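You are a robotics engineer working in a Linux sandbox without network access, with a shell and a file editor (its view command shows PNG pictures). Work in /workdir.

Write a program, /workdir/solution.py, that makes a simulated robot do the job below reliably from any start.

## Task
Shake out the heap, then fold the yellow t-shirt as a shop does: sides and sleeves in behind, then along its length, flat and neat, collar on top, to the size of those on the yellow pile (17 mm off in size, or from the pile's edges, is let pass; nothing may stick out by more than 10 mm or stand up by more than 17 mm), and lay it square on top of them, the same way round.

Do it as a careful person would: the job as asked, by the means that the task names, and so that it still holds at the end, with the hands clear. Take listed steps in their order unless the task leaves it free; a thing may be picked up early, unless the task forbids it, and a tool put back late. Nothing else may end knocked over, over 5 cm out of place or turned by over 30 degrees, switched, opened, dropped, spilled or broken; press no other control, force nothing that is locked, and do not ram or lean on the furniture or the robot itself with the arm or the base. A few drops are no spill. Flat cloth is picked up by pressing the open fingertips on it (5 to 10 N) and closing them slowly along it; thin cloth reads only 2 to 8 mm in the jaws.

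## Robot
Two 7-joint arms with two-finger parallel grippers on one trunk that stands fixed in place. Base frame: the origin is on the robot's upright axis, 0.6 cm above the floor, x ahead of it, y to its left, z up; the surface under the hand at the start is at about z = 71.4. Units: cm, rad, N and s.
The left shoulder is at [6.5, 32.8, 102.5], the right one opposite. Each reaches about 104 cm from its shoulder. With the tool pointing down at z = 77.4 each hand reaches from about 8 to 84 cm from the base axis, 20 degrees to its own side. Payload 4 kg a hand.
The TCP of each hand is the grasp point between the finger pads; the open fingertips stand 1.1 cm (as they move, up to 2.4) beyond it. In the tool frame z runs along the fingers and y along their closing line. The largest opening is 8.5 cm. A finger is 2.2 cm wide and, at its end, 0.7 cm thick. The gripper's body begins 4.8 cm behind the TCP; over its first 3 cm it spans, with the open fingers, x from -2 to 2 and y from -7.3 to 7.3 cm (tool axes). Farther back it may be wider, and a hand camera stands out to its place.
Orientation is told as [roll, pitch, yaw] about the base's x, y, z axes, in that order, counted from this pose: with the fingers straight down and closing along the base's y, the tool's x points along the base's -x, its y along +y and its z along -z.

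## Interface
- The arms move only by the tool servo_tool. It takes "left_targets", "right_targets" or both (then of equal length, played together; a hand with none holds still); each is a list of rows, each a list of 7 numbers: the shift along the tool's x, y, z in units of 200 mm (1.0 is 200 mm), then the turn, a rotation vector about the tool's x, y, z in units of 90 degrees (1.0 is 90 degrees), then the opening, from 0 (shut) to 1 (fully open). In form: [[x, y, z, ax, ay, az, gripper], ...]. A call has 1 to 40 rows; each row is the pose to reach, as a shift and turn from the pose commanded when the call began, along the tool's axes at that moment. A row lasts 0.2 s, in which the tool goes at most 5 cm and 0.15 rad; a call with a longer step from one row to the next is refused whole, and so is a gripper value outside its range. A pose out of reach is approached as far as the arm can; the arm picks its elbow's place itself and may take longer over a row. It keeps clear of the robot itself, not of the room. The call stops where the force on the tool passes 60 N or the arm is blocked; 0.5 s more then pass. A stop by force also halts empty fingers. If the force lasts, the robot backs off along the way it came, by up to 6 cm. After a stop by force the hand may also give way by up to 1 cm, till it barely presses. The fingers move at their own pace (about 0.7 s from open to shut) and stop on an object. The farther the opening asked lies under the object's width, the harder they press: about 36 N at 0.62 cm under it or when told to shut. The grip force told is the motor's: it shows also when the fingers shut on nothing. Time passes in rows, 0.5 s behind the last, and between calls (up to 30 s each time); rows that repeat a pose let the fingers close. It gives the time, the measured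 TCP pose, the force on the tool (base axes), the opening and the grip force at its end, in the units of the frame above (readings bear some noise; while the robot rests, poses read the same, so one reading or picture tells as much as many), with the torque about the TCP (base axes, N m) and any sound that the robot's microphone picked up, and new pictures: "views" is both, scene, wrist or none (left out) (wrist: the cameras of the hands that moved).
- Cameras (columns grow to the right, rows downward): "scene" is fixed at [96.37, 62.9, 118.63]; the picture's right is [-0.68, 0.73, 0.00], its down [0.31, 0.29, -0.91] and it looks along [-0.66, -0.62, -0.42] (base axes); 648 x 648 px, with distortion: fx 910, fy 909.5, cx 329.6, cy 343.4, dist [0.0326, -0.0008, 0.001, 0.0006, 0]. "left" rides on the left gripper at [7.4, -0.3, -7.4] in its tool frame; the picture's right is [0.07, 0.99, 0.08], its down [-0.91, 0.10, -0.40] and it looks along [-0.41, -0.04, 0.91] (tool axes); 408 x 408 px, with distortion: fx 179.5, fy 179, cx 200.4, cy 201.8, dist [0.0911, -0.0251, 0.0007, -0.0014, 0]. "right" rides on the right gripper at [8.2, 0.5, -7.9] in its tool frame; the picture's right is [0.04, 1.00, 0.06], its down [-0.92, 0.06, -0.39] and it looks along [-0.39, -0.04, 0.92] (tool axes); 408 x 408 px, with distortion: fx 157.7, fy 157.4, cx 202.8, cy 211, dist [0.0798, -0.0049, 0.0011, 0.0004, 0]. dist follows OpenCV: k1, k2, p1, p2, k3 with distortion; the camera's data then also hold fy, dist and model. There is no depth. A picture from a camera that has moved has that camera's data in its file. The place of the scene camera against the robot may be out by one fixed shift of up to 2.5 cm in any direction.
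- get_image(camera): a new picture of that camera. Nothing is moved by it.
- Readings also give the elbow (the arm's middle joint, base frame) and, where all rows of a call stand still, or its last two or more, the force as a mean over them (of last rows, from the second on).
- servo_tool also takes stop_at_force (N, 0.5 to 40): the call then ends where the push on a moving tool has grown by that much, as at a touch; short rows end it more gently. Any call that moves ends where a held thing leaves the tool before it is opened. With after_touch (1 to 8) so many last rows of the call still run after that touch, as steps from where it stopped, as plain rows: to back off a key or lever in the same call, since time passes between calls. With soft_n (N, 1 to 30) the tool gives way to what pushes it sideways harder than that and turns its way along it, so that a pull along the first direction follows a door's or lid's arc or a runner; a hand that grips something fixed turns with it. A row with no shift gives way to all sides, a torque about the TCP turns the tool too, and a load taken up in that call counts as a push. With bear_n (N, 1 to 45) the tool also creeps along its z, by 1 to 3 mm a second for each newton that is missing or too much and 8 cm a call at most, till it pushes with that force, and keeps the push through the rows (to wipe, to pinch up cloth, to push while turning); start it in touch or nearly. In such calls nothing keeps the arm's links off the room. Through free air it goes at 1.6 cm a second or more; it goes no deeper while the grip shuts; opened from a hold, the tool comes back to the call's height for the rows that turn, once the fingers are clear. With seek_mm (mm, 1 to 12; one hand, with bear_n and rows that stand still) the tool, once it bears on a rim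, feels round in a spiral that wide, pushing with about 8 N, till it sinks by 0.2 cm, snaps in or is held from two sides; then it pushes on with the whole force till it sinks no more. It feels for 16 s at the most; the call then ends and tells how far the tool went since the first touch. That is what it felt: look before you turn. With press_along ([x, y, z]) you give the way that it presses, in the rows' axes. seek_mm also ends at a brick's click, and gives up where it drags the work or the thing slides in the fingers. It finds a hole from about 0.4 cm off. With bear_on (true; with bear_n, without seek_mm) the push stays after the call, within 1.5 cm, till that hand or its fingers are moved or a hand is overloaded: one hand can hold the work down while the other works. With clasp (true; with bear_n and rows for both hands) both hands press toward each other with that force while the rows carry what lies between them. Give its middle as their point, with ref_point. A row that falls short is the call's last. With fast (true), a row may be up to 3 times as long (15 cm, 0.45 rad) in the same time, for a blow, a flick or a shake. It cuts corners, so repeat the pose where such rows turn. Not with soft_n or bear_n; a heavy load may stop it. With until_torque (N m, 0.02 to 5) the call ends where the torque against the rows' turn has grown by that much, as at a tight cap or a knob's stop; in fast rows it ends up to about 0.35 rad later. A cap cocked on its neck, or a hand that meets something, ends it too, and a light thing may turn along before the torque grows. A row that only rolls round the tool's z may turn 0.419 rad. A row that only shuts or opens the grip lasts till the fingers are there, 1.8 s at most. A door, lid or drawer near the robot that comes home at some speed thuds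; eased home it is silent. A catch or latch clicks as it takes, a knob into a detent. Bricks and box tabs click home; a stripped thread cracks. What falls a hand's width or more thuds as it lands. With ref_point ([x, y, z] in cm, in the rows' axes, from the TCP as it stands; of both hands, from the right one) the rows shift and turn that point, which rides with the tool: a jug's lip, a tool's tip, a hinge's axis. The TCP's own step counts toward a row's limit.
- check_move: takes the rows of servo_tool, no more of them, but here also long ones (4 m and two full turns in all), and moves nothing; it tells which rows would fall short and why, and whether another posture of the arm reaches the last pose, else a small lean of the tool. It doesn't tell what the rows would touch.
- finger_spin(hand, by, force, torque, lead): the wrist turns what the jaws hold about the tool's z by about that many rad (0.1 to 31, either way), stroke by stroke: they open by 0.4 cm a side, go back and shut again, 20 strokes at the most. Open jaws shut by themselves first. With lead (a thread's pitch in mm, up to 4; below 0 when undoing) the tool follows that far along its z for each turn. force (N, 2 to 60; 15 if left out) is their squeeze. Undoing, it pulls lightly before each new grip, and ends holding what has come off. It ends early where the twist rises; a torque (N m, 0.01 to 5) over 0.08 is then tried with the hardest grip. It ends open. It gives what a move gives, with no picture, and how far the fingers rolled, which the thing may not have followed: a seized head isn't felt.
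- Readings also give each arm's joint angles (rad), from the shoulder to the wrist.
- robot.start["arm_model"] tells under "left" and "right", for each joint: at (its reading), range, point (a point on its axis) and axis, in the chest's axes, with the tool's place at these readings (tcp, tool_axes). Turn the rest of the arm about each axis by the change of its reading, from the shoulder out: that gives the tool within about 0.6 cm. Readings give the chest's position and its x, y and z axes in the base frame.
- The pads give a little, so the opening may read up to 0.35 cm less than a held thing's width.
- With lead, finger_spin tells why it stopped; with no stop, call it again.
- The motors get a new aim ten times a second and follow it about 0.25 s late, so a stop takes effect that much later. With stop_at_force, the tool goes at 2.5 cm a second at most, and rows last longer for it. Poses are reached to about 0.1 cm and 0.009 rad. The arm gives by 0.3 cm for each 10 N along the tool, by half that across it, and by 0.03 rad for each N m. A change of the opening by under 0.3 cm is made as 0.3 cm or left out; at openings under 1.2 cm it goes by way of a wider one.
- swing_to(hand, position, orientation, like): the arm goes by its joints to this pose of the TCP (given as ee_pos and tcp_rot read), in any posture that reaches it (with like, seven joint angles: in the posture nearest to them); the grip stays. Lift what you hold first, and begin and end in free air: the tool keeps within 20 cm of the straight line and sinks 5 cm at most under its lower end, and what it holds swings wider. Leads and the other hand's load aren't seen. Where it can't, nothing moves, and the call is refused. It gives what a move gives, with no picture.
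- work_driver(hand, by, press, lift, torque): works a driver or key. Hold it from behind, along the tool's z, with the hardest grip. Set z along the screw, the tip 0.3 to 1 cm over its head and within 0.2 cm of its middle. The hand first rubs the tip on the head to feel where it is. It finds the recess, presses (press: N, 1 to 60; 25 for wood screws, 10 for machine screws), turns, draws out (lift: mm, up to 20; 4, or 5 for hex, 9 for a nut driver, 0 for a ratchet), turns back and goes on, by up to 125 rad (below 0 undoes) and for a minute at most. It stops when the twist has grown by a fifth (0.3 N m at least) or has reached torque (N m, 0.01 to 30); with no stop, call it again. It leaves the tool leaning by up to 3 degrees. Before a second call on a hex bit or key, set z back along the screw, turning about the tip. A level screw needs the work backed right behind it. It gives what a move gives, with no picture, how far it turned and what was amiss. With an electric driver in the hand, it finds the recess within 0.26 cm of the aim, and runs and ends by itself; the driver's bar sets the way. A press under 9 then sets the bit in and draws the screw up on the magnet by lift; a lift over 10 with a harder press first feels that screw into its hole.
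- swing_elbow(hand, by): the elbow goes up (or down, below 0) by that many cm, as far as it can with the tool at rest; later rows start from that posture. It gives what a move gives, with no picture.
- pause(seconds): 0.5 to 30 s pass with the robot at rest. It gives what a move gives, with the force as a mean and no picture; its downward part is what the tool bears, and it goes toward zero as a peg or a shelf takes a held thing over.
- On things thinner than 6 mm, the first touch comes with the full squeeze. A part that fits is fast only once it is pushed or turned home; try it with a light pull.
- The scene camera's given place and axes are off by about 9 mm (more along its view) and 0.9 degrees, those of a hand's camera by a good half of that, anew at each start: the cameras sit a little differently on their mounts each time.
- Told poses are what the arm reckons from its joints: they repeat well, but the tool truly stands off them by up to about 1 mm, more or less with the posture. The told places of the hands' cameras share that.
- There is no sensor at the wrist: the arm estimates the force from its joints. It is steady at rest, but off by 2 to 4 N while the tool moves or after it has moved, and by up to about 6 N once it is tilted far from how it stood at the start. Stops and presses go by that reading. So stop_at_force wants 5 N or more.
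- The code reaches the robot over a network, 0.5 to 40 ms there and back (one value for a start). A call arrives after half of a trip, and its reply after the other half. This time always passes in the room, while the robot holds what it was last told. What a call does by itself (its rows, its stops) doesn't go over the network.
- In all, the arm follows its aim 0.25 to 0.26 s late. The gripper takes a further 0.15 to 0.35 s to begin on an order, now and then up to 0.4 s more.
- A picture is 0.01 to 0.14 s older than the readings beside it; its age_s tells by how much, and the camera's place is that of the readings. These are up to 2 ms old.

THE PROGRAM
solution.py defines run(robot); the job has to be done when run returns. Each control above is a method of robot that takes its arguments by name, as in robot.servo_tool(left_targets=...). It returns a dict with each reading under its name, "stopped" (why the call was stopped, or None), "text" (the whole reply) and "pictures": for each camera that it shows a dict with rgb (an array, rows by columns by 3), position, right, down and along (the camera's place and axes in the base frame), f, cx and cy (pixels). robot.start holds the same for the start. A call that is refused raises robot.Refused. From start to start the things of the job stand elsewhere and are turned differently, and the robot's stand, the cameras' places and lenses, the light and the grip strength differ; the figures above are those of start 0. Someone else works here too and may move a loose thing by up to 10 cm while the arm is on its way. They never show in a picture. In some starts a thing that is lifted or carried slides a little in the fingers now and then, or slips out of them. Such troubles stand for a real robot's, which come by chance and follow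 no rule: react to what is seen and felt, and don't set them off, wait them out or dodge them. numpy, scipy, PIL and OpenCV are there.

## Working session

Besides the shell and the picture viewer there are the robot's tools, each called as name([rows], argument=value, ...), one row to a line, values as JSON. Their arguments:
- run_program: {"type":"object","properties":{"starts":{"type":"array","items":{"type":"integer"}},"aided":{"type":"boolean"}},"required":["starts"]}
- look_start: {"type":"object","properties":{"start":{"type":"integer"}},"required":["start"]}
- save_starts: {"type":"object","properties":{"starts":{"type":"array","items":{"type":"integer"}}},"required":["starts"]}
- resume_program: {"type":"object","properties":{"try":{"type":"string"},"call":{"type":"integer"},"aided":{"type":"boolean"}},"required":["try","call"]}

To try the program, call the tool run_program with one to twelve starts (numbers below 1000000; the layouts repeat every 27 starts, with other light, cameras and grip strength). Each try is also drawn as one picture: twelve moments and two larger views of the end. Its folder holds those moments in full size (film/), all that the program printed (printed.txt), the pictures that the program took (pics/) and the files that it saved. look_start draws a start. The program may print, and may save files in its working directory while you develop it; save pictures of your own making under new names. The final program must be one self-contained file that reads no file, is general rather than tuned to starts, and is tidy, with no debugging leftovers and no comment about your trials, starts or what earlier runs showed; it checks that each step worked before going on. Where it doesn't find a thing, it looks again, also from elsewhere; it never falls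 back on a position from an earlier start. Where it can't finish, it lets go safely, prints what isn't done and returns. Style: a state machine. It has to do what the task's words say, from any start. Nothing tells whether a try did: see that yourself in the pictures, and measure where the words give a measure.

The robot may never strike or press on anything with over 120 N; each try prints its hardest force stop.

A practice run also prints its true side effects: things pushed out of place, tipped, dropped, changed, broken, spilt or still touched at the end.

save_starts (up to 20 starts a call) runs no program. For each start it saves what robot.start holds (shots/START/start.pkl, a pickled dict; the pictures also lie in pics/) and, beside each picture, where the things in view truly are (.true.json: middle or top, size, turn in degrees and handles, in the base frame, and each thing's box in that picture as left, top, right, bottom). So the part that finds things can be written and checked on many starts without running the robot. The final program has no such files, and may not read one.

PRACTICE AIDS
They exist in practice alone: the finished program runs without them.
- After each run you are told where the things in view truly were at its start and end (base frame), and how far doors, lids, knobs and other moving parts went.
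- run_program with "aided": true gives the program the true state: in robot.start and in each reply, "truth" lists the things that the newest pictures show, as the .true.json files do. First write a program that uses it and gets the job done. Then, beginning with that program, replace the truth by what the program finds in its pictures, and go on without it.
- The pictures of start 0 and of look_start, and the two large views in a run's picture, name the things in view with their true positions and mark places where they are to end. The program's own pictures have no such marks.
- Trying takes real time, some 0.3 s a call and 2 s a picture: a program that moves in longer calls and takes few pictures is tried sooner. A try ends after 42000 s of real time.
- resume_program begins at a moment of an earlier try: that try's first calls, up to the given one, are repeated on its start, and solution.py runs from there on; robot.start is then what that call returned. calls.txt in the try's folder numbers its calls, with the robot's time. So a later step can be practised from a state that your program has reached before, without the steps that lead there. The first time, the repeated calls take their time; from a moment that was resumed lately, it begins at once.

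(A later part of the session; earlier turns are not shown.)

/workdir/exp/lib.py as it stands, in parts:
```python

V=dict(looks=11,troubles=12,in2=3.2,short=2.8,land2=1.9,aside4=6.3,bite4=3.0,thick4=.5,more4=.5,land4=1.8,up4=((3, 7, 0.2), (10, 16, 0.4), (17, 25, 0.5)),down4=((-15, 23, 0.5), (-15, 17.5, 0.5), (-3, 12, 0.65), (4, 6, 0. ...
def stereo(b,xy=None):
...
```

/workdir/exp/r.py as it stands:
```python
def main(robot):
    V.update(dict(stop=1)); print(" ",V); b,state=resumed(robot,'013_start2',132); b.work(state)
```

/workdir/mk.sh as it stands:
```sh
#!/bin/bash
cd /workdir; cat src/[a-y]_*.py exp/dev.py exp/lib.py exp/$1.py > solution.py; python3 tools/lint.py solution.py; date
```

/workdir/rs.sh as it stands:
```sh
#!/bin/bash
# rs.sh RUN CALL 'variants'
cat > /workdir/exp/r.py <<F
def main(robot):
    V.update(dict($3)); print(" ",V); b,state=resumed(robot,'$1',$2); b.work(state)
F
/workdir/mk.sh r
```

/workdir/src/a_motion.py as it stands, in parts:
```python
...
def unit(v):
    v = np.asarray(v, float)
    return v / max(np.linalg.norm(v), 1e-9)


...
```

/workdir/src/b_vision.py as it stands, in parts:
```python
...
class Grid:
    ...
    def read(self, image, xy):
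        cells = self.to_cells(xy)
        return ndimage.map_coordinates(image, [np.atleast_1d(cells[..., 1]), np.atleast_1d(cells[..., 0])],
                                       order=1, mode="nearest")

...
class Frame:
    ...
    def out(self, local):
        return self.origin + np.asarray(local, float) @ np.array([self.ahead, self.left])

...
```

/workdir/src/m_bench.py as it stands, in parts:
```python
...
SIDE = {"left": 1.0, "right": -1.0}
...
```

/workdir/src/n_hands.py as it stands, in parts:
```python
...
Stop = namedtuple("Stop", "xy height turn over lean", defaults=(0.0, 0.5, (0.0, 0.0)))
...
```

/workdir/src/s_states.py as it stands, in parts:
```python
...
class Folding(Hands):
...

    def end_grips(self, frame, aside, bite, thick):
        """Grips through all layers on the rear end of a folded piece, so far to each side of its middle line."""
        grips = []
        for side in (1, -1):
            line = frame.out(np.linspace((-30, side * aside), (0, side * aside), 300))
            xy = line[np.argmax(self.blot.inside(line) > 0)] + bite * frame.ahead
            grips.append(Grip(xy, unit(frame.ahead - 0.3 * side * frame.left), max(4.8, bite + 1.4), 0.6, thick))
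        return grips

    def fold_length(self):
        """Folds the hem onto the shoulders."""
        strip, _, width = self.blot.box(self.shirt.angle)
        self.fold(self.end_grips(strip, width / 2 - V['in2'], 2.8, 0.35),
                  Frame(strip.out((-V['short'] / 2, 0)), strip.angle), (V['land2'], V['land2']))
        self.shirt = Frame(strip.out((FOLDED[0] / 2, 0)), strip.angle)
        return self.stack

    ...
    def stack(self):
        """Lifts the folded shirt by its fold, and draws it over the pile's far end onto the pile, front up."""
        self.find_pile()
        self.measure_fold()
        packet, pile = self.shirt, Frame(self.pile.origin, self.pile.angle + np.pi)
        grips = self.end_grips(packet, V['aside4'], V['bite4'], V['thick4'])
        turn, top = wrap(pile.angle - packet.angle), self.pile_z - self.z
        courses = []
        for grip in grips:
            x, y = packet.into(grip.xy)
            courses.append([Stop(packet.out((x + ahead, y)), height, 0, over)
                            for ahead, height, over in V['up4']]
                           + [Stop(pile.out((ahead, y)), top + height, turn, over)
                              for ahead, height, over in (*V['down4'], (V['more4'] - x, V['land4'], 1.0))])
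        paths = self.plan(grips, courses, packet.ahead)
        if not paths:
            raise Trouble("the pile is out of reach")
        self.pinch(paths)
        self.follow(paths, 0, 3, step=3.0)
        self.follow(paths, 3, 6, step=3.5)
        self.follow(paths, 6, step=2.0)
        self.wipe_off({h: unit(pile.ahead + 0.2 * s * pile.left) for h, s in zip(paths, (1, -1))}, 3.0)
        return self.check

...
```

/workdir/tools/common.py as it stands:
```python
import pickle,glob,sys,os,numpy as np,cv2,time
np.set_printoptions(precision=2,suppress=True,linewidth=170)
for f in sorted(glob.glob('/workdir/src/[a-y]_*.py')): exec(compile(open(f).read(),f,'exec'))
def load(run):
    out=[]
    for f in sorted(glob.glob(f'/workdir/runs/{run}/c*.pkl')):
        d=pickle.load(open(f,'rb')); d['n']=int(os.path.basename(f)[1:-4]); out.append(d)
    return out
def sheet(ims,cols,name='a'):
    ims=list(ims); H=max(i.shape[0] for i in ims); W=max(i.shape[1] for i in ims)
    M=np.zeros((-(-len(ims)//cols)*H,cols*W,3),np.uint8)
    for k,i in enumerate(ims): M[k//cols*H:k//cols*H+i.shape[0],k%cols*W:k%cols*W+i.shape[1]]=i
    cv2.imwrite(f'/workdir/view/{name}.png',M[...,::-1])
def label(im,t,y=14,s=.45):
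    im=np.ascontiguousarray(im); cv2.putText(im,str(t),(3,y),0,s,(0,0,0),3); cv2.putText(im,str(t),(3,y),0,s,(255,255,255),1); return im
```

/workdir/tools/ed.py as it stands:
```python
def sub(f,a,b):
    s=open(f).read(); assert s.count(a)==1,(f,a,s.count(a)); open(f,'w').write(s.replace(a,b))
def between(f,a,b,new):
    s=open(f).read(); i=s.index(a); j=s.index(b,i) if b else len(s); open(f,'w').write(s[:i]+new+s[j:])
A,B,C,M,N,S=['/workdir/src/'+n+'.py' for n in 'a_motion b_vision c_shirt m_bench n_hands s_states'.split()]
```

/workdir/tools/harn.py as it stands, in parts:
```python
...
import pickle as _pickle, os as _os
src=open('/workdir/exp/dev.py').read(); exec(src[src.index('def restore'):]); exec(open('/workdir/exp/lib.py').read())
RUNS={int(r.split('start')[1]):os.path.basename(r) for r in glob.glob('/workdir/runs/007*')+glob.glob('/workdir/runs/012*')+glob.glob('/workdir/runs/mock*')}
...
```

```bash
cd /workdir && cat tools/both.py tools/big.py tools/story.py; cat /tmp/pol2.py
```

```text
exec(open('/workdir/tools/tops.py').read())
def tiles(run,lo,hi,scene=True,size=(56,64),cell=.2,kmin=.6):
    S=survey(run); ims={}
    for v in views(run,S,lo):
        if v.n>hi: break
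        onpile=np.linalg.norm(v.position[:2]-S['P'].origin)<14 or v.position[2]-S['z']<40 and np.linalg.norm((v.position+v.tool_axes[:,2]*(S['pile_z']-v.position[2])/v.tool_axes[2,2])[:2]-S['P'].origin)<6
        G,im=top(v,S,size=np.array(size)/(1.7 if onpile else 1),cell=cell/(1.7 if onpile else 1),centre=S['P'].origin if onpile else S['centre']+0*S['E'].ahead,dz=4.5 if onpile else .5); marks(G,im,v); ims[v.n]=label(im,f'{run[9:]}#{v.n} {v.truth and v.truth["lies_open"]} {v.truth and round(v.truth["top_z"]-S["z"],1)}')
    for d in load(run) if scene else []:
        if 'scene' in d['pictures'] and lo<=d['n']<=hi:
            v=View(d['pictures']['scene'],Eye(),None); st=d['state']; P=[np.array(st[h+'_ee_pos']) for h in HANDS if st[h+'_ee_pos'][2]<S['z']+16 or st[h+'_opening']<1.5]
            t=next((t for t in d['truth'] or [] if t['name']=='yellow t-shirt'),None)
            P=np.array(P+(t['corners'] if t else [np.r_[S['centre'],S['z']]])); uv=np.clip(v.pixels(P),0,648); c=(uv.min(0)+uv.max(0))/2; W,H=int(size[1]/cell),int(size[0]/cell)
            k=min(max((np.ptp(uv[:,0])+70)/W,(np.ptp(uv[:,1])+70)/H,kmin),648/W); c=np.clip(c,[k*W/2,k*H/2],[648-k*W/2,648-k*H/2])
            im=cv2.warpAffine(v.rgb,np.array([[k,0,c[0]-k*W/2],[0,k,c[1]-k*H/2]]),(W,H),flags=cv2.WARP_INVERSE_MAP|cv2.INTER_LINEAR)
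            ims[d['n']]=label(np.clip(im*min(1.7,125/im.mean()),0,255).astype('u1'),d['n'])
    return [ims[k] for k in sorted(ims)]
if __name__=='__main__':
    T=[]
    for a in sys.argv[2:]:
        st,r=a.split(':'); T+=tiles(f'{sys.argv[1]}_start{st}',*map(int,r.rstrip('w').split('-')),not r.endswith('w'))
    sheet(T,min(len(T),5))
exec(open('/workdir/tools/both.py').read().split("if __name__")[0])
# big.py RUN n n n ... ; RUN like 014_start2 ; may be repeated
T=[]; size=(36,40)
for a in sys.argv[1:]:
    if 'start' in a: run=a; S=survey(run); continue
    n=int(a); d=pickle.load(open(f'/workdir/runs/{run}/c{n:03d}.pkl','rb'))
    if 'scene' in d['pictures']: T+=tiles(run,n,n,True,size,.1,.4)
    else:
        v=next(views(run,S,n)); c=v.truth['centre']; k=1.35 if v.truth['lies_open']>.42 else .85
        G,im=top(v,S,np.array(size)*k+.01,.1*k,c,c[2]-S['z']+.5); marks(G,im,v); T.append(label(im,f'{run}#{n} top {v.truth["top_z"]-S["z"]:.1f} mean {c[2]-S["z"]:.1f}'))
sheet(T,min(4,len(T)))
import sys,glob,re
for f in sorted(glob.glob(f'/workdir/runs/{sys.argv[1]}*/log.txt'),key=lambda f:int(f.split('start')[1].split('/')[0])):
    out=[]
    for l in open(f):
        l=l.rstrip()
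        if l.startswith(('   #','      truth','  {','centre','PLAN','SIDEWAYS')): continue
        l=re.sub(r'-?\d+\.\d{3,}',lambda m:'%.1f'%float(m.group()),l); l=re.sub(r'\s+',' ',l).replace('STATE ','>').replace('SEEN area','').replace('sort_out','')
        out.append(l.strip())
    print(f.split('/')[-2][4:],' '.join(out[1:])); print()
exec(open('/workdir/tools/common.py').read())
from collections import Counter
D=[d for d in pickle.load(open('/tmp/diag.pkl','rb')) if d['hem']<.87]; T=[]; R=[]
for d in D:
    B=Blot(Grid(d['centre'],(84,84),.2),d['mask'],d['inked'],d['wheels']); E=Frame(*d['E']); l,r=d['laid']
    F=Frame((l+r)/2,angle_of(l-r)-np.pi/2); o=F.into(B.outline); w=np.linalg.norm(l-r)
    ends=[B.outline[(s*o[:,1]+o[:,0]).argmax()] for s in(1,-1)]
    def nm(p):
        k=np.linalg.norm(d['truth'][:,:2]-p,axis=1); return ''.join('HHSSN'[i] for i in np.argsort(k) if k[i]<(6.5,6.5,7,7,7)[i]) or '-'
    tips=B.tips(2.5)
    hems=[(np.abs(B.inside(np.linspace(e,t,30)[3:-2])).max(),np.linalg.norm(t-e),e,t) for e in ends for t in tips if 25<np.linalg.norm(t-e)<34 and F.into(t)[0]<-15]
    hem=min(hems,key=lambda h:h[0]) if hems else (9,0,l,l)
    lows=B.outline[o[:,0]<o[:,0].min()+2.5]
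    far=max(((np.linalg.norm(t-e),e,t) for e in ends for t in lows),key=lambda f:f[0])
    R.append((hem[0],hem[1],nm(hem[2])+'/'+nm(hem[3]),far[0],nm(far[1])+'/'+nm(far[2]),B.area,d['name']))
for r in sorted(R): print('%.1f %.1f %-6s  %.0f %-6s %.0f %s'%r)
```

```bash
cd /workdir && grep STATE runs/019_start36/log.txt | tail -6; ./rs.sh 019_start36 182 'troubles=0,tol=5'
```

```text
STATE fold_second_side 154
STATE fold_length 170
STATE draw_from_edge 182
STATE stack 196
STATE check 217
STATE finish 227
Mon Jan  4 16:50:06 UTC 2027
```

resume_program(try="019_start36", call=182, aided=true)

```text
start 36: the program ran to its end; ended at 363 s after 32 calls; force stops 0; side effects: none; picture: runs/020_start36/film.png
truly, at the start (base frame, cm): yellow t-shirt middle [64.7, 12.3, 74.5], its own corners (two of the hem, then the upper outer ends) [[62.3, 5.9, 71.8], [65.1, 10.6, 73.3], [71.8, 3.2, 71.8], [58.0, 23.7, 71.8]], the middle of its top edge [72.5, 13.0, 72.0], 24% lying open; welcome tray middle [58.8, 53.5, 72.9], turned -98.0 degrees; folded yellow t-shirt middle [57.9, -26.3, 74.8], turned -104.0 degrees
truly, at the end (base frame, cm): yellow t-shirt middle [57.7, -26.2, 77.1], its own corners (two of the hem, then the upper outer ends) [[65.8, -25.8, 77.2], [64.4, -36.2, 76.9], [63.6, -29.6, 77.9], [63.5, -28.2, 77.6]], the middle of its top edge [68.6, -29.2, 76.0], 28% lying open; welcome tray middle [58.8, 53.5, 72.9], turned -98.0 degrees; folded yellow t-shirt middle [57.9, -26.3, 74.8], turned -104.0 degrees; folded yellow t-shirt middle [57.7, -26.4, 72.7], turned -106.0 degrees
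```

```bash
cd /workdir && cut -c1-260 runs/020_start36/log.txt; python3 tools/both.py 020 36:0-40
```

```text
  {'looks': 11, 'troubles': 0, 'in2': 3.2, 'short': 2.8, 'land2': 1.9, 'aside4': 6.3, 'bite4': 3.0, 'thick4': 0.5, 'more4': 0.5, 'land4': 1.8, 'up4': ((3, 7, 0.2), (10, 16, 0.4), (17, 25, 0.5)), 'down4': ((-15, 23, 0.5), (-15, 17.5, 0.5), (-3, 12, 0.65), (4, 6
STATE stack 0
   #1 servo_tool l11 r11 {'fast': True} t=318.9 real=4 | l [47.96, 37.23, 105.92] F[1.0, 0.2, 0.4] o=2.52 | r [49.95, -27.46, 101.38] F[0.0, 2.1, -0.3] o=8.53
   #2 pause  {'seconds': 0.5} t=319.9 real=5 | l [47.87, 37.19, 105.93] F[1.0, 0.0, 0.5] o=2.52 | r [49.96, -27.42, 101.32] F[-0.8, 1.9, -0.6] o=8.53
   #3 get_image  {'camera': 'right'} t= real=5
      truth [[41.1, 13.6, 72.1], [38.9, 7.7, 73.0], [45.3, 11.0, 72.9], [47.2, 13.1, 72.2]] neck [38.7, 12.0, 71.8] open 0.26 top 75.4 
   #4 servo_tool l3 r3 {'fast': True} t=321.8 real=7 | l [46.97, 11.84, 110.43] F[0.3, 0.4, 0.4] o=8.47 | r [47.62, -38.57, 105.78] F[-0.3, 2.0, -1.1] o=8.53
   #5 pause  {'seconds': 0.5} t=322.8 real=7 | l [46.97, 11.84, 110.44] F[0.4, 0.5, 0.4] o=8.47 | r [47.62, -38.58, 105.79] F[-0.3, 1.9, -1.2] o=8.53
   #6 get_image  {'camera': 'left'} t= real=8
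      truth [[41.1, 13.6, 72.1], [38.9, 7.7, 73.0], [45.3, 11.0, 72.9], [47.2, 13.1, 72.2]] neck [38.7, 12.0, 71.8] open 0.26 top 75.4 
   #7 get_image  {'camera': 'scene'} t= real=9
      truth [[41.1, 13.6, 72.1], [38.9, 7.7, 73.0], [45.3, 11.0, 72.9], [47.2, 13.1, 72.2]] neck [38.7, 12.0, 71.8] open 0.26 top 75.4 
PACKET 22.06478436653115 18.040904965882397 0.9148375604651058 [(-8, -9.3, 8.8), (-4, -9.0, 9.0), (0, -8.8, 9.1), (4, -9.4, 9.3), (8, -9.7, 9.2)]
PLAN 0.61 20 ('right', array([59.03,  3.81, 71.89, -1.94, -0.01,  0.27]), array([-1.65,  0.02,  0.26]), array([-1.52,  0.09,  0.26])) ('left', array([59.33, 17.81, 71.61,  1.78, -0.1 , -0.02]), array([ 1.49, -0.  , -0.26]), array([ 1.04,  0.02, -0.28]))
   #8 servo_tool l16 r16 {'fast': True} t=329.2 real=14 | l [59.57, 17.85, 89.93] F[0.3, 0.0, 0.9] o=4.9 | r [59.02, 3.13, 89.84] F[-0.8, 1.4, -1.9] o=4.79
   #9 servo_tool l6 r6  t=330.9 real=20 | l [59.66, 17.78, 74.79] F[0.8, -0.6, 1.0] o=4.9 | r [59.1, 2.99, 74.93] F[-1.8, 1.7, -0.8] o=4.79
   #10 servo_tool r5 l5 {'bear_n': 8} t=332.4 real=36 | l [59.6, 17.82, 74.18] F[0.9, 0.7, 6.5] o=4.9 | r [59.14, 3.29, 74.19] F[-1.1, 0.8, 7.4] o=4.9
   #11 servo_tool r5 l5  t=339.2 real=139 | l [58.16, 17.35, 74.66] F[3.0, -0.6, 14.3] o=0.65 | r [57.63, 4.07, 74.64] F[1.5, -0.5, 15.6] o=0.61
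   #12 get_image  {'camera': 'scene'} t= real=140
      truth [[42.0, 13.9, 72.1], [39.8, 7.4, 73.1], [45.9, 11.1, 73.0], [47.7, 13.2, 72.2]] neck [39.2, 11.9, 71.8] open 0.25 top 75.3 
   #13 servo_tool l11 r11  t=342.1 real=174 | l [39.88, 19.17, 98.87] F[1.5, -0.7, -1.9] o=0.61 | r [39.57, 5.66, 98.42] F[0.3, 0.7, -2.2] o=0.44
   #14 get_image  {'camera': 'scene'} t= real=175
      truth [[37.8, 16.0, 79.6], [38.7, 6.9, 77.2], [40.3, 11.8, 80.9], [39.4, 13.3, 81.3]] neck [41.5, 13.4, 75.6] open 0.08 top 98.4 
   #15 servo_tool l23 r23  t=347.4 real=232 | l [62.12, -20.18, 89.65] F[1.8, -0.2, 0.1] o=0.54 | r [58.76, -33.57, 89.39] F[-0.7, 2.3, -1.6] o=0.44
   #16 get_image  {'camera': 'scene'} t= real=233
      truth [[70.1, -26.6, 75.6], [68.0, -35.4, 72.6], [70.4, -30.5, 76.3], [68.8, -28.8, 76.7]] neck [72.6, -29.0, 71.8] open 0.18 top 89.1 
   #17 servo_tool l9 r9  t=349.7 real=271 | l [51.86, -17.81, 79.58] F[2.7, -1.1, 3.2] o=0.61 | r [47.66, -30.9, 79.26] F[1.4, 1.0, 0.5] o=0.44
   #18 get_image  {'camera': 'scene'} t= real=272
      truth [[65.8, -25.9, 77.2], [64.3, -36.2, 77.0], [63.6, -29.6, 77.8], [63.5, -28.3, 77.6]] neck [68.8, -29.5, 75.8] open 0.27 top 79.5 
   #19 servo_tool r1 l1  t=350.9 real=289 | l [51.79, -17.78, 79.38] F[1.0, -0.8, 0.6] o=2.48 | r [47.62, -30.91, 79.15] F[-0.4, 2.4, -1.4] o=2.45
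   #20 servo_tool l5 r5  t=352.4 real=305 | l [48.98, -16.45, 83.32] F[0.8, -0.3, 0.1] o=2.48 | r [44.62, -30.7, 83.17] F[-0.9, 1.8, -1.7] o=2.45
   #21 get_image  {'camera': 'scene'} t= real=306
      truth [[65.8, -25.8, 77.2], [64.4, -36.2, 76.9], [63.6, -29.6, 77.9], [63.5, -28.2, 77.6]] neck [68.6, -29.2, 76.0] open 0.28 top 79.4 
STATE check 21
   #22 servo_tool l9 r9 {'fast': True} t=355.9 real=308 | l [47.8, 36.93, 105.65] F[0.7, -0.3, 0.0] o=2.48 | r [54.54, -26.5, 108.09] F[-1.1, 0.9, -2.3] o=8.53
   #23 pause  {'seconds': 0.5} t=356.9 real=309 | l [47.72, 36.9, 105.7] F[0.8, -0.5, 0.3] o=2.48 | r [54.54, -26.5, 108.09] F[-1.0, 1.0, -2.4] o=8.53
   #24 get_image  {'camera': 'right'} t= real=309
      truth [[65.8, -25.8, 77.2], [64.4, -36.2, 76.9], [63.6, -29.6, 77.9], [63.5, -28.2, 77.6]] neck [68.6, -29.2, 76.0] open 0.28 top 79.4 
   #25 get_image  {'camera': 'scene'} t= real=310
      truth [[65.8, -25.8, 77.2], [64.4, -36.2, 76.9], [63.6, -29.6, 77.9], [63.5, -28.2, 77.6]] neck [68.6, -29.2, 76.0] open 0.28 top 79.4 
   #26 servo_tool l2 r2 {'fast': True} t=357.9 real=311 | l [47.72, 36.89, 105.69] F[0.8, -0.9, 0.3] o=2.48 | r [52.14, -20.05, 99.33] F[-0.6, 2.0, -1.8] o=8.53
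   #27 pause  {'seconds': 0.5} t=358.9 real=312 | l [47.72, 36.89, 105.7] F[0.8, -0.7, 0.6] o=2.48 | r [52.14, -20.05, 99.38] F[-1.1, 1.6, -2.0] o=8.53
   #28 get_image  {'camera': 'right'} t= real=312
      truth [[65.8, -25.8, 77.2], [64.4, -36.2, 76.9], [63.6, -29.6, 77.9], [63.5, -28.2, 77.6]] neck [68.6, -29.2, 76.0] open 0.28 top 79.4 
   #29 servo_tool l2 r2 {'fast': True} t=360.6 real=313 | l [47.71, 37.03, 105.71] F[0.4, -0.3, 1.1] o=2.48 | r [53.81, -33.25, 99.41] F[-0.4, 0.3, -0.7] o=8.53
   #30 pause  {'seconds': 0.5} t=361.6 real=314 | l [47.71, 37.03, 105.68] F[0.3, -0.4, 0.9] o=2.48 | r [53.82, -33.27, 99.42] F[-0.4, 0.4, -0.7] o=8.53
   #31 get_image  {'camera': 'right'} t= real=314
      truth [[65.8, -25.8, 77.2], [64.4, -36.2, 76.9], [63.6, -29.6, 77.9], [63.5, -28.2, 77.6]] neck [68.6, -29.2, 76.0] open 0.28 top 79.4 
RESULT [ 0.34 -0.16] -4.022832816727291 23.453807714984514 18.41206335000686 1.4250995000471143 1.140812356647368 59.76000000000001 [-1.81  1.07] [(-8, -8.2, 8.8), (-4, -8.8, 8.9), (0, -9.7, 9.1), (4, -10.4, 9.2), (8, -10.7, 9.7)]
STATE finish 31
   #32 servo_tool l2 r2 {'fast': True} t=363.5 real=315 | l [42.42, 53.66, 105.79] F[0.5, 0.0, 0.9] o=2.48 | r [45.24, -46.71, 105.36] F[-0.4, 1.8, -2.2] o=8.53
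```

View /workdir/view/a.png

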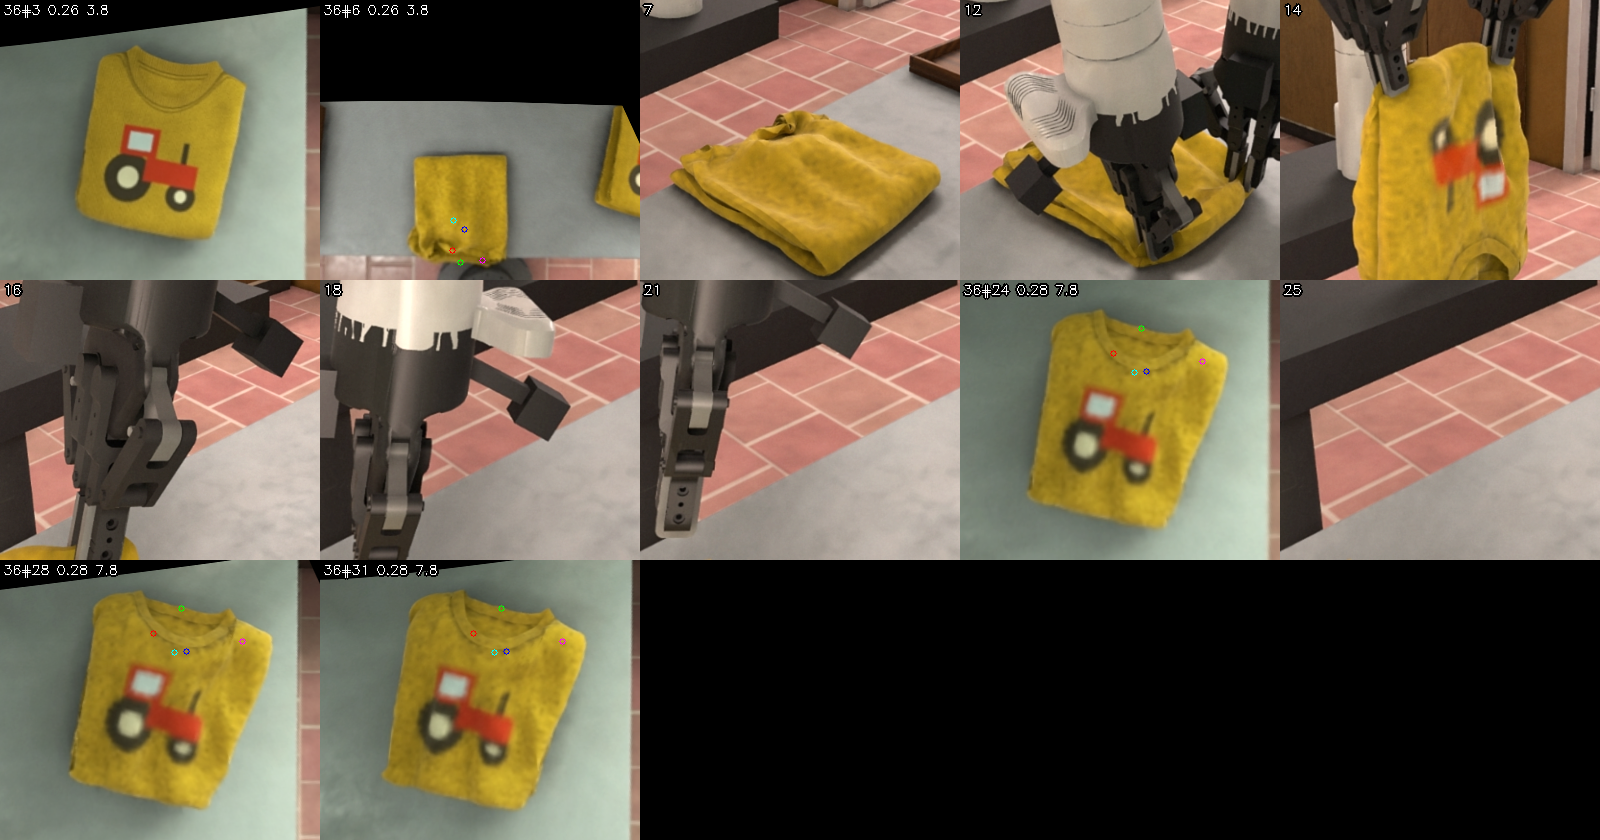

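```bash
cd /workdir && cat > /tmp/e2.py <<'E'
exec(open('/workdir/tools/ed.py').read())
sub(S,'def end_grips(self, frame, aside, bite, thick):','def end_grips(self, frame, aside, bite, thick, toe_in):')
sub(S,'unit(frame.ahead - 0.3 * side * frame.left), max','unit(frame.ahead - toe_in * side * frame.left), max')
sub(S,"V['in2'], 2.8, 0.35)","V['in2'], 2.8, 0.35, 0.3)")
sub(S,"V['bite4'], V['thick4'])","V['bite4'], V['thick4'], V['toe4'])")
sub(S,"Stop(pile.out((ahead, y)), top","Stop(pile.out((ahead, y * V['wide4'])), top")
L='/workdir/exp/lib.py'
sub(L,'aside4=6.3,','toe4=0,wide4=1,aside4=6.3,')
E
python3 /tmp/e2.py; grep RESULT runs/019_start{15,22,25,36}/log.txt | cut -c1-330; ./rs.sh 019_start36 182 'troubles=0,tol=5,aside4=6.8,bite4=2.6,more4=1.0,down4=((-15, 23, 0.5), (-15, 19.5, 0.5), (-3, 13, 0.65), (4, 6, 0.85))'
```

```text
runs/019_start15/log.txt:RESULT [-1.26  0.69] -5.8507684450899555 23.77042377741482 17.79016978732502 2.0784302349932844 0.8520479544773032 66.64000000000001 [-3.53  1.21] [(-8, -8.0, 11.2), (-4, -8.2, 9.9), (0, -8.6, 9.6), (4, -8.7, 9.2), (8, -8.9, 8.8)]
runs/019_start15/log.txt:RESULT [-0.26 -0.15] 1.6855955141640606 21.18078221575289 19.5291639324999 0.9698289742095323 0.4525854519639889 66.24000000000001 [-3.37  0.62] [(-8, -9.8, 9.6), (-4, -9.8, 9.4), (0, -10.2, 9.8), (4, -10.2, 10.2), (8, -9.6, 9.2)]
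runs/019_start22/log.txt:RESULT [-0.32  0.04] 3.2244133564139092 22.487468817045933 18.856887979576832 0.7529785869247014 0.40523018602055316 57.12000000000001 [-4.27  1.12] [(-8, -9.7, 8.9), (-4, -9.5, 9.5), (0, -9.6, 9.8), (4, -9.5, 10.0), (8, -8.9, 9.7)]
runs/019_start25/log.txt:RESULT [-0.06  0.24] 0.2988133357294908 22.40018912745329 19.02765768383445 1.2807656786040642 0.8185156168705312 49.68000000000001 [-2.16  0.06] [(-8, -9.8, 10.5), (-4, -9.8, 10.1), (0, -9.6, 9.9), (4, -8.8, 9.6), (8, -8.6, 8.9)]
runs/019_start36/log.txt:RESULT [-0.55  0.58] -0.6359062559694549 22.409391240428064 18.410029208358925 1.0887837520060106 0.46537873170386135 66.52000000000001 [-4.33  1.79] [(-8, -8.5, 10.3), (-4, -8.8, 10.0), (0, -8.9, 9.7), (4, -8.7, 9.8), (8, -8.3, 9.6)]
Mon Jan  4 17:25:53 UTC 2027
```

resume_program(try="019_start36", call=182, aided=true)

```text
start 36: the program ran to its end; ended at 364 s after 32 calls; force stops 0; side effects: none; picture: runs/021_start36/film.png
truly, at the start (base frame, cm): yellow t-shirt middle [64.7, 12.3, 74.5], its own corners (two of the hem, then the upper outer ends) [[62.3, 5.9, 71.8], [65.1, 10.6, 73.3], [71.8, 3.2, 71.8], [58.0, 23.7, 71.8]], the middle of its top edge [72.5, 13.0, 72.0], 24% lying open; welcome tray middle [58.8, 53.5, 72.9], turned -98.0 degrees; folded yellow t-shirt middle [57.9, -26.3, 74.8], turned -104.0 degrees
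truly, at the end (base frame, cm): yellow t-shirt middle [57.4, -26.1, 77.0], its own corners (two of the hem, then the upper outer ends) [[67.1, -23.3, 76.5], [63.2, -37.5, 76.7], [62.1, -29.3, 78.1], [62.8, -28.2, 77.8]], the middle of its top edge [67.5, -30.4, 76.0], 30% lying open; welcome tray middle [58.8, 53.5, 72.9], turned -98.0 degrees; folded yellow t-shirt middle [57.9, -26.3, 74.8], turned -104.0 degrees; folded yellow t-shirt middle [57.7, -26.4, 72.7], turned -106.0 degrees
```

```bash
cd /workdir && cut -c1-260 runs/021_start36/log.txt | sed -n '13,34p'; grep RESULT runs/021_start36/log.txt; python3 tools/big.py 021_start36 6 12 14 24 019_start36 220 020_start36 24
```

```text
PACKET 22.081651171047945 18.051483412719893 0.8721273828590874 [(-8, -9.3, 8.7), (-4, -9.0, 9.0), (0, -8.8, 9.2), (4, -9.6, 9.3), (8, -9.8, 9.1)]
PLAN 0.49 20 ('right', array([59.55,  4.  , 71.89, -1.65, -0.08,  0.26]), array([-1.65,  0.  ,  0.22]), array([-1.81,  0.16,  0.22])) ('left', array([59.74, 17.63, 71.61,  1.49, -0.1 ,  0.01]), array([ 1.49, -0.  , -0.22]), array([ 1.33,  0.03, -0.24]))
   #8 servo_tool l7 r7 {'fast': True} t=327.7 real=12 | l [60.0, 17.52, 80.99] F[0.6, -0.2, 0.3] o=4.79 | r [59.74, 3.31, 80.86] F[0.3, 2.1, 0.0] o=4.79
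   #9 servo_tool l4 r4  t=329.8 real=23 | l [60.07, 17.5, 74.87] F[0.9, 0.1, 0.9] o=4.79 | r [59.8, 3.29, 74.87] F[-1.2, 0.9, -1.7] o=4.79
   #10 servo_tool r5 l5 {'bear_n': 8} t=331.3 real=38 | l [60.01, 17.48, 74.23] F[1.0, -0.5, 6.8] o=4.83 | r [59.82, 3.49, 74.16] F[-2.2, -1.5, 9.6] o=4.9
   #11 servo_tool r5 l5  t=337.6 real=135 | l [58.38, 17.57, 74.68] F[2.6, 1.1, 14.9] o=0.65 | r [58.21, 3.75, 74.59] F[2.5, 0.6, 12.1] o=0.65
   #12 get_image  {'camera': 'scene'} t= real=136
      truth [[41.8, 14.1, 72.1], [39.5, 7.5, 73.1], [45.6, 11.1, 73.0], [47.5, 13.3, 72.2]] neck [38.9, 12.0, 71.8] open 0.26 top 75.4 
   #13 servo_tool l11 r11  t=341.0 real=176 | l [40.33, 19.69, 98.89] F[1.3, -0.9, 0.0] o=0.54 | r [40.09, 5.13, 98.61] F[-0.4, 1.0, -2.2] o=0.51
   #14 get_image  {'camera': 'scene'} t= real=177
      truth [[38.2, 19.6, 79.3], [37.5, 6.9, 77.3], [39.7, 12.2, 81.5], [38.6, 13.3, 80.4]] neck [40.6, 12.4, 75.1] open 0.09 top 98.2 
   #15 servo_tool l22 r22  t=346.6 real=237 | l [62.17, -19.8, 90.55] F[1.5, -0.9, -0.3] o=0.44 | r [58.87, -34.04, 90.18] F[-1.3, 2.2, -2.9] o=0.51
   #16 get_image  {'camera': 'scene'} t= real=238
      truth [[71.0, -23.5, 74.9], [67.7, -36.0, 73.2], [68.7, -29.6, 76.6], [68.3, -28.2, 76.5]] neck [72.3, -29.6, 72.1] open 0.19 top 89.7 
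   #17 servo_tool l10 r10  t=349.2 real=274 | l [51.14, -17.15, 79.63] F[2.7, -1.2, 2.4] o=0.44 | r [46.67, -31.14, 79.33] F[1.0, 2.8, 0.5] o=0.51
   #18 get_image  {'camera': 'scene'} t= real=275
      truth [[67.1, -23.3, 76.5], [63.4, -37.5, 76.6], [62.5, -29.5, 78.1], [63.1, -28.4, 77.7]] neck [68.1, -30.9, 76.0] open 0.29 top 79.2 
   #19 servo_tool r1 l1  t=351.1 real=298 | l [51.01, -17.05, 79.33] F[0.9, -0.6, 0.9] o=2.52 | r [46.59, -31.05, 79.19] F[-0.9, 1.9, -2.3] o=2.52
   #20 servo_tool l5 r5  t=352.6 real=313 | l [48.28, -15.83, 83.23] F[0.6, -0.5, -1.1] o=2.52 | r [43.64, -30.98, 83.25] F[-1.8, 1.4, -2.8] o=2.52
   #21 get_image  {'camera': 'scene'} t= real=314
      truth [[67.1, -23.3, 76.5], [63.2, -37.5, 76.7], [62.1, -29.3, 78.1], [62.8, -28.2, 77.8]] neck [67.5, -30.4, 76.0] open 0.3 top 79.2 
STATE check 21
RESULT [ 0.02 -0.18] -3.3995762946497914 23.531726649883304 19.771815369619908 1.9507450504789166 0.8944562310405164 62.16000000000001 [-2.71  0.5 ] [(-8, -9.0, 9.4), (-4, -9.7, 9.6), (0, -10.5, 9.9), (4, -10.9, 10.4), (8, -11.2, 10.0)]
```

View /workdir/view/a.png

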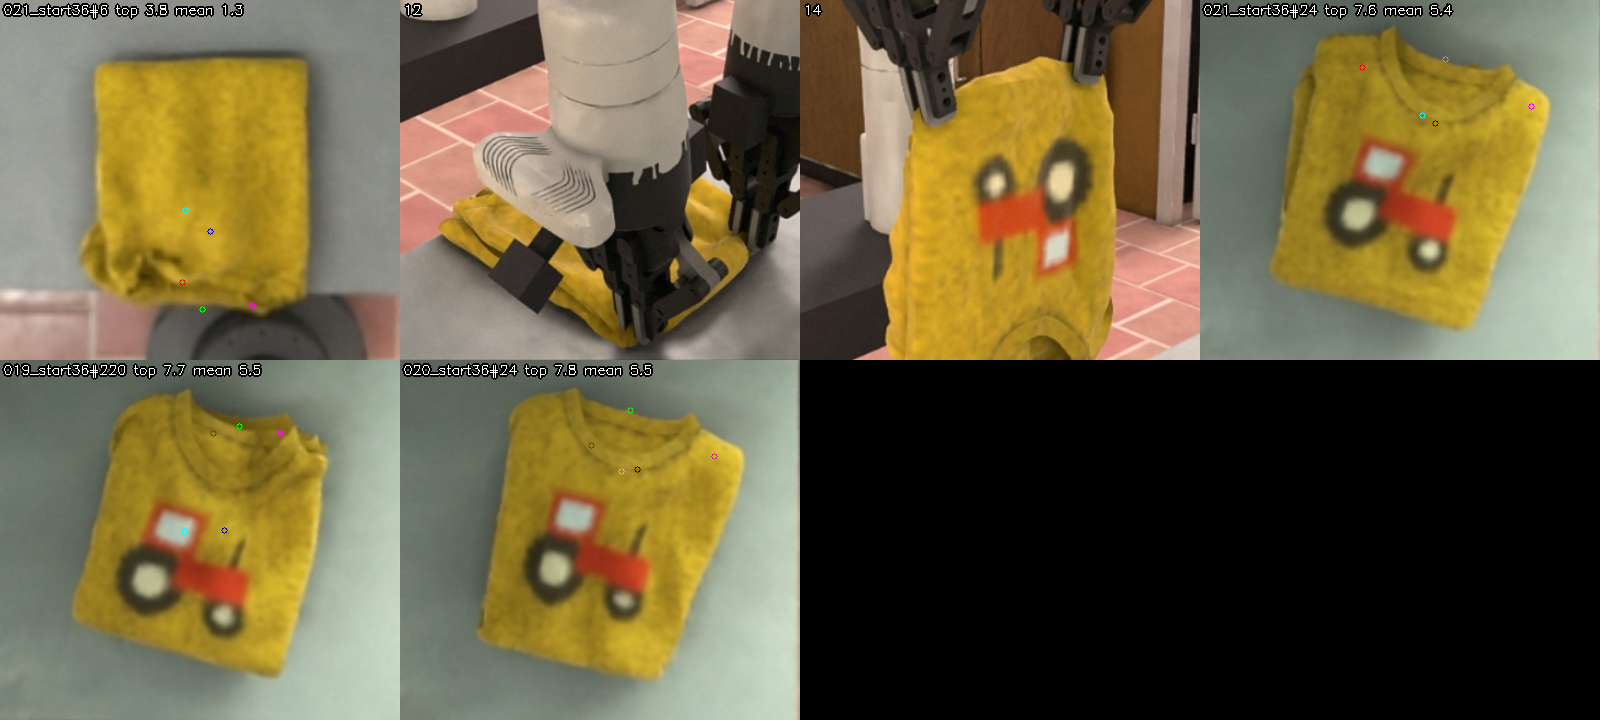

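```bash
cd /workdir && cat > tools/res.sh <<'E'
#!/bin/bash
# res.sh RUN_startN : plan, truths and result
cd /workdir; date; grep -E '^(PLAN|RESULT|PACKET|STRIP|SIDE|MISSED|      truth|[a-z_]+: )' runs/$1/log.txt | uniq | sed -E 's/([0-9]\.[0-9]{2})[0-9]+/\1/g; s/ +/ /g' | cut -c1-250
E
chmod +x tools/res.sh; ./rs.sh 019_start36 182 'troubles=0,tol=5,aside4=5.0,toe4=.3,bite4=3.0,more4=1.0,down4=((-15, 23, 0.5), (-15, 19.5, 0.5), (-3, 13, 0.65), (4, 6, 0.85))'
```

```text
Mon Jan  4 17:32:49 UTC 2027
```

resume_program(try="019_start36", call=182, aided=true)

```text
start 36: the program ran to its end; ended at 363 s after 32 calls; force stops 0; side effects: none; picture: runs/022_start36/film.png
truly, at the start (base frame, cm): yellow t-shirt middle [64.7, 12.3, 74.5], its own corners (two of the hem, then the upper outer ends) [[62.3, 5.9, 71.8], [65.1, 10.6, 73.3], [71.8, 3.2, 71.8], [58.0, 23.7, 71.8]], the middle of its top edge [72.5, 13.0, 72.0], 24% lying open; welcome tray middle [58.8, 53.5, 72.9], turned -98.0 degrees; folded yellow t-shirt middle [57.9, -26.3, 74.8], turned -104.0 degrees
truly, at the end (base frame, cm): yellow t-shirt middle [57.1, -26.2, 77.1], its own corners (two of the hem, then the upper outer ends) [[65.4, -25.2, 77.5], [64.0, -34.2, 76.2], [62.6, -28.9, 78.3], [62.6, -28.0, 77.4]], the middle of its top edge [67.5, -29.9, 76.0], 28% lying open; welcome tray middle [58.8, 53.5, 72.9], turned -98.0 degrees; folded yellow t-shirt middle [57.9, -26.3, 74.8], turned -104.0 degrees; folded yellow t-shirt middle [57.7, -26.4, 72.7], turned -106.0 degrees
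```

```bash
cd /workdir && tools/res.sh 022_start36; python3 tools/big.py 022_start36 12 14 24 31
```

```text
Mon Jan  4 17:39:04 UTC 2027
 truth [[41.1, 13.6, 72.1], [38.9, 7.7, 73.0], [45.3, 11.0, 72.9], [47.2, 13.1, 72.2]] neck [38.7, 12.0, 71.8] open 0.26 top 75.4 
PACKET 22.06 18.02 0.90 [(-8, -9.3, 8.8), (-4, -9.0, 8.9), (0, -8.8, 9.1), (4, -9.4, 9.3), (8, -9.6, 9.2)]
PLAN 0.68 20 ('right', array([59.01, 5.15, 71.89, -1.94, -0.01, 0.27]), array([-1.65, 0.02, 0.35]), array([-1.52, 0.11, 0.33])) ('left', array([59.3 , 16.54, 71.89, 1.78, -0.05, -0.27]), array([ 1.49, -0.02, -0.35]), array([ 1.04, -0.06, -0.35]))
 truth [[42.0, 13.8, 72.1], [39.8, 7.5, 73.1], [45.9, 11.0, 73.1], [47.8, 13.1, 72.2]] neck [39.3, 11.9, 71.8] open 0.25 top 75.4 
 truth [[38.1, 15.9, 79.7], [37.9, 7.6, 77.8], [39.7, 11.9, 81.9], [38.8, 12.9, 81.2]] neck [40.7, 12.4, 75.4] open 0.08 top 98.6 
 truth [[67.7, -25.9, 76.2], [68.1, -34.5, 75.0], [67.8, -29.9, 76.5], [65.5, -28.6, 76.4]] neck [70.8, -30.0, 71.8] open 0.17 top 90.4 
 truth [[65.5, -25.4, 77.7], [64.1, -34.3, 76.3], [63.2, -29.2, 78.1], [62.8, -28.2, 77.1]] neck [68.5, -30.6, 75.8] open 0.27 top 79.6 
 truth [[65.4, -25.2, 77.5], [64.0, -34.2, 76.2], [62.6, -28.9, 78.3], [62.6, -28.0, 77.4]] neck [67.5, -29.9, 76.0] open 0.28 top 79.6 
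RESULT [-0.22 -0.29] -3.31 23.27 18.58 1.06 0.57 59.88 [-2.44 0.49] [(-8, -8.7, 8.8), (-4, -9.4, 9.1), (0, -9.9, 9.3), (4, -10.3, 9.1), (8, -10.2, 9.1)]
```

View /workdir/view/a.png

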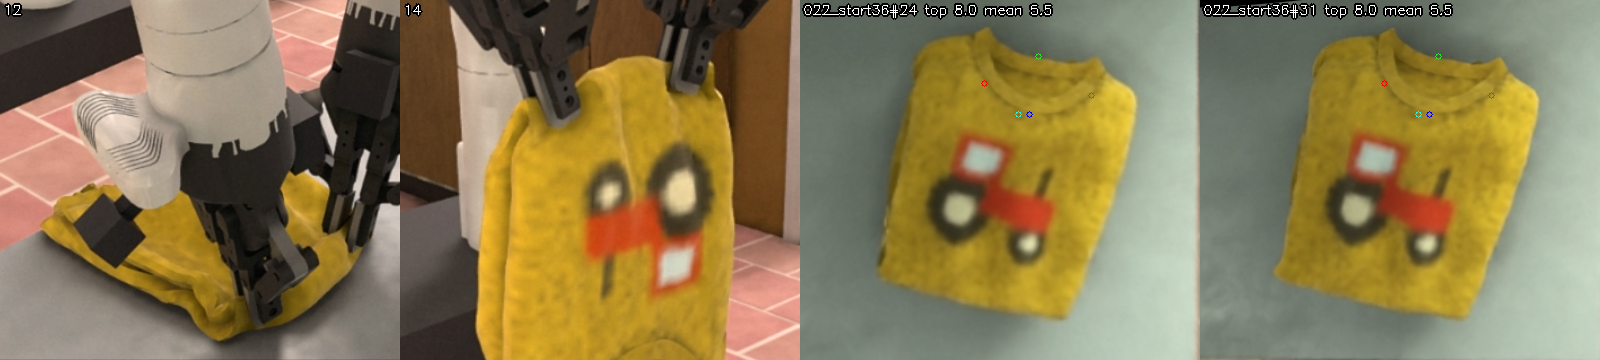

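```bash
cd /workdir && cat tools/common.py tools/tops.py | head -80; grep -c "STATE check" runs/0{14,15,16,17,18,19,20,21,22}_*/log.txt | grep -v ':0'
```

```text
import pickle,glob,sys,os,numpy as np,cv2,time
np.set_printoptions(precision=2,suppress=True,linewidth=170)
for f in sorted(glob.glob('/workdir/src/[a-y]_*.py')): exec(compile(open(f).read(),f,'exec'))
def load(run):
    out=[]
    for f in sorted(glob.glob(f'/workdir/runs/{run}/c*.pkl')):
        d=pickle.load(open(f,'rb')); d['n']=int(os.path.basename(f)[1:-4]); out.append(d)
    return out
def sheet(ims,cols,name='a'):
    ims=list(ims); H=max(i.shape[0] for i in ims); W=max(i.shape[1] for i in ims)
    M=np.zeros((-(-len(ims)//cols)*H,cols*W,3),np.uint8)
    for k,i in enumerate(ims): M[k//cols*H:k//cols*H+i.shape[0],k%cols*W:k%cols*W+i.shape[1]]=i
    cv2.imwrite(f'/workdir/view/{name}.png',M[...,::-1])
def label(im,t,y=14,s=.45):
    im=np.ascontiguousarray(im); cv2.putText(im,str(t),(3,y),0,s,(0,0,0),3); cv2.putText(im,str(t),(3,y),0,s,(255,255,255),1); return im
exec(open('/workdir/tools/common.py').read())
def survey(run):
    S=pickle.load(open(f'/workdir/runs/{run}/survey.pkl','rb')); eyes={}
    for h in HANDS:
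        eyes[h]=Eye(); vars(eyes[h]).update(S['eye'][h])
    S['eyes']=eyes; S['E']=Frame(S['edge']['origin'],S['edge']['angle']); S['P']=Frame(S['pile']['origin'],S['pile']['angle'])
    return S
def views(run,S,first=0):
    for d in load(run):
        if d['n']<first: continue
        for h,p in d['pictures'].items():
            if h=='scene': continue
            ax=Rotation.from_euler('xyz',d['state'][h+'_tcp_rot']).as_matrix()*[-1,1,-1]
            v=View(p,S['eyes'][h],ax); v.n=d['n']; v.hand=h; v.truth=next((t for t in d['truth'] or [] if t['name']=='yellow t-shirt'),None); v.state=d['state']
            yield v
def top(v,S,size=(56,64),cell=.2,centre=None,dz=.5,up=None):
    G=Grid(S['centre'] if centre is None else centre,size,cell,S['E'].angle if up is None else up)
    im,=G.draw(v,S['z']+dz,v.rgb); im=np.ascontiguousarray(im)
    g=im[im.sum(2)>0].mean(); im=np.clip(im*(125/g),0,255).astype('u1')
    return G,im
def marks(G,im,v):
    if v.truth:
        for k,c in enumerate(v.truth['own_corners']+[v.truth['neck']]):
            cv2.circle(im,tuple(np.round(G.to_cells(c[:2])).astype(int)),3,[(255,0,0),(255,0,255),(0,0,255),(0,255,255),(0,255,0)][k],1)
runs/014_start2/log.txt:1
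runs/017_start2/log.txt:1
runs/018_start10/log.txt:1
runs/018_start6/log.txt:1
runs/019_start15/log.txt:2
runs/019_start16/log.txt:1
runs/019_start22/log.txt:1
runs/019_start24/log.txt:1
runs/019_start25/log.txt:1
runs/019_start31/log.txt:1
runs/019_start35/log.txt:1
runs/019_start36/log.txt:1
runs/020_start36/log.txt:1
runs/021_start36/log.txt:1
runs/022_start36/log.txt:1
```

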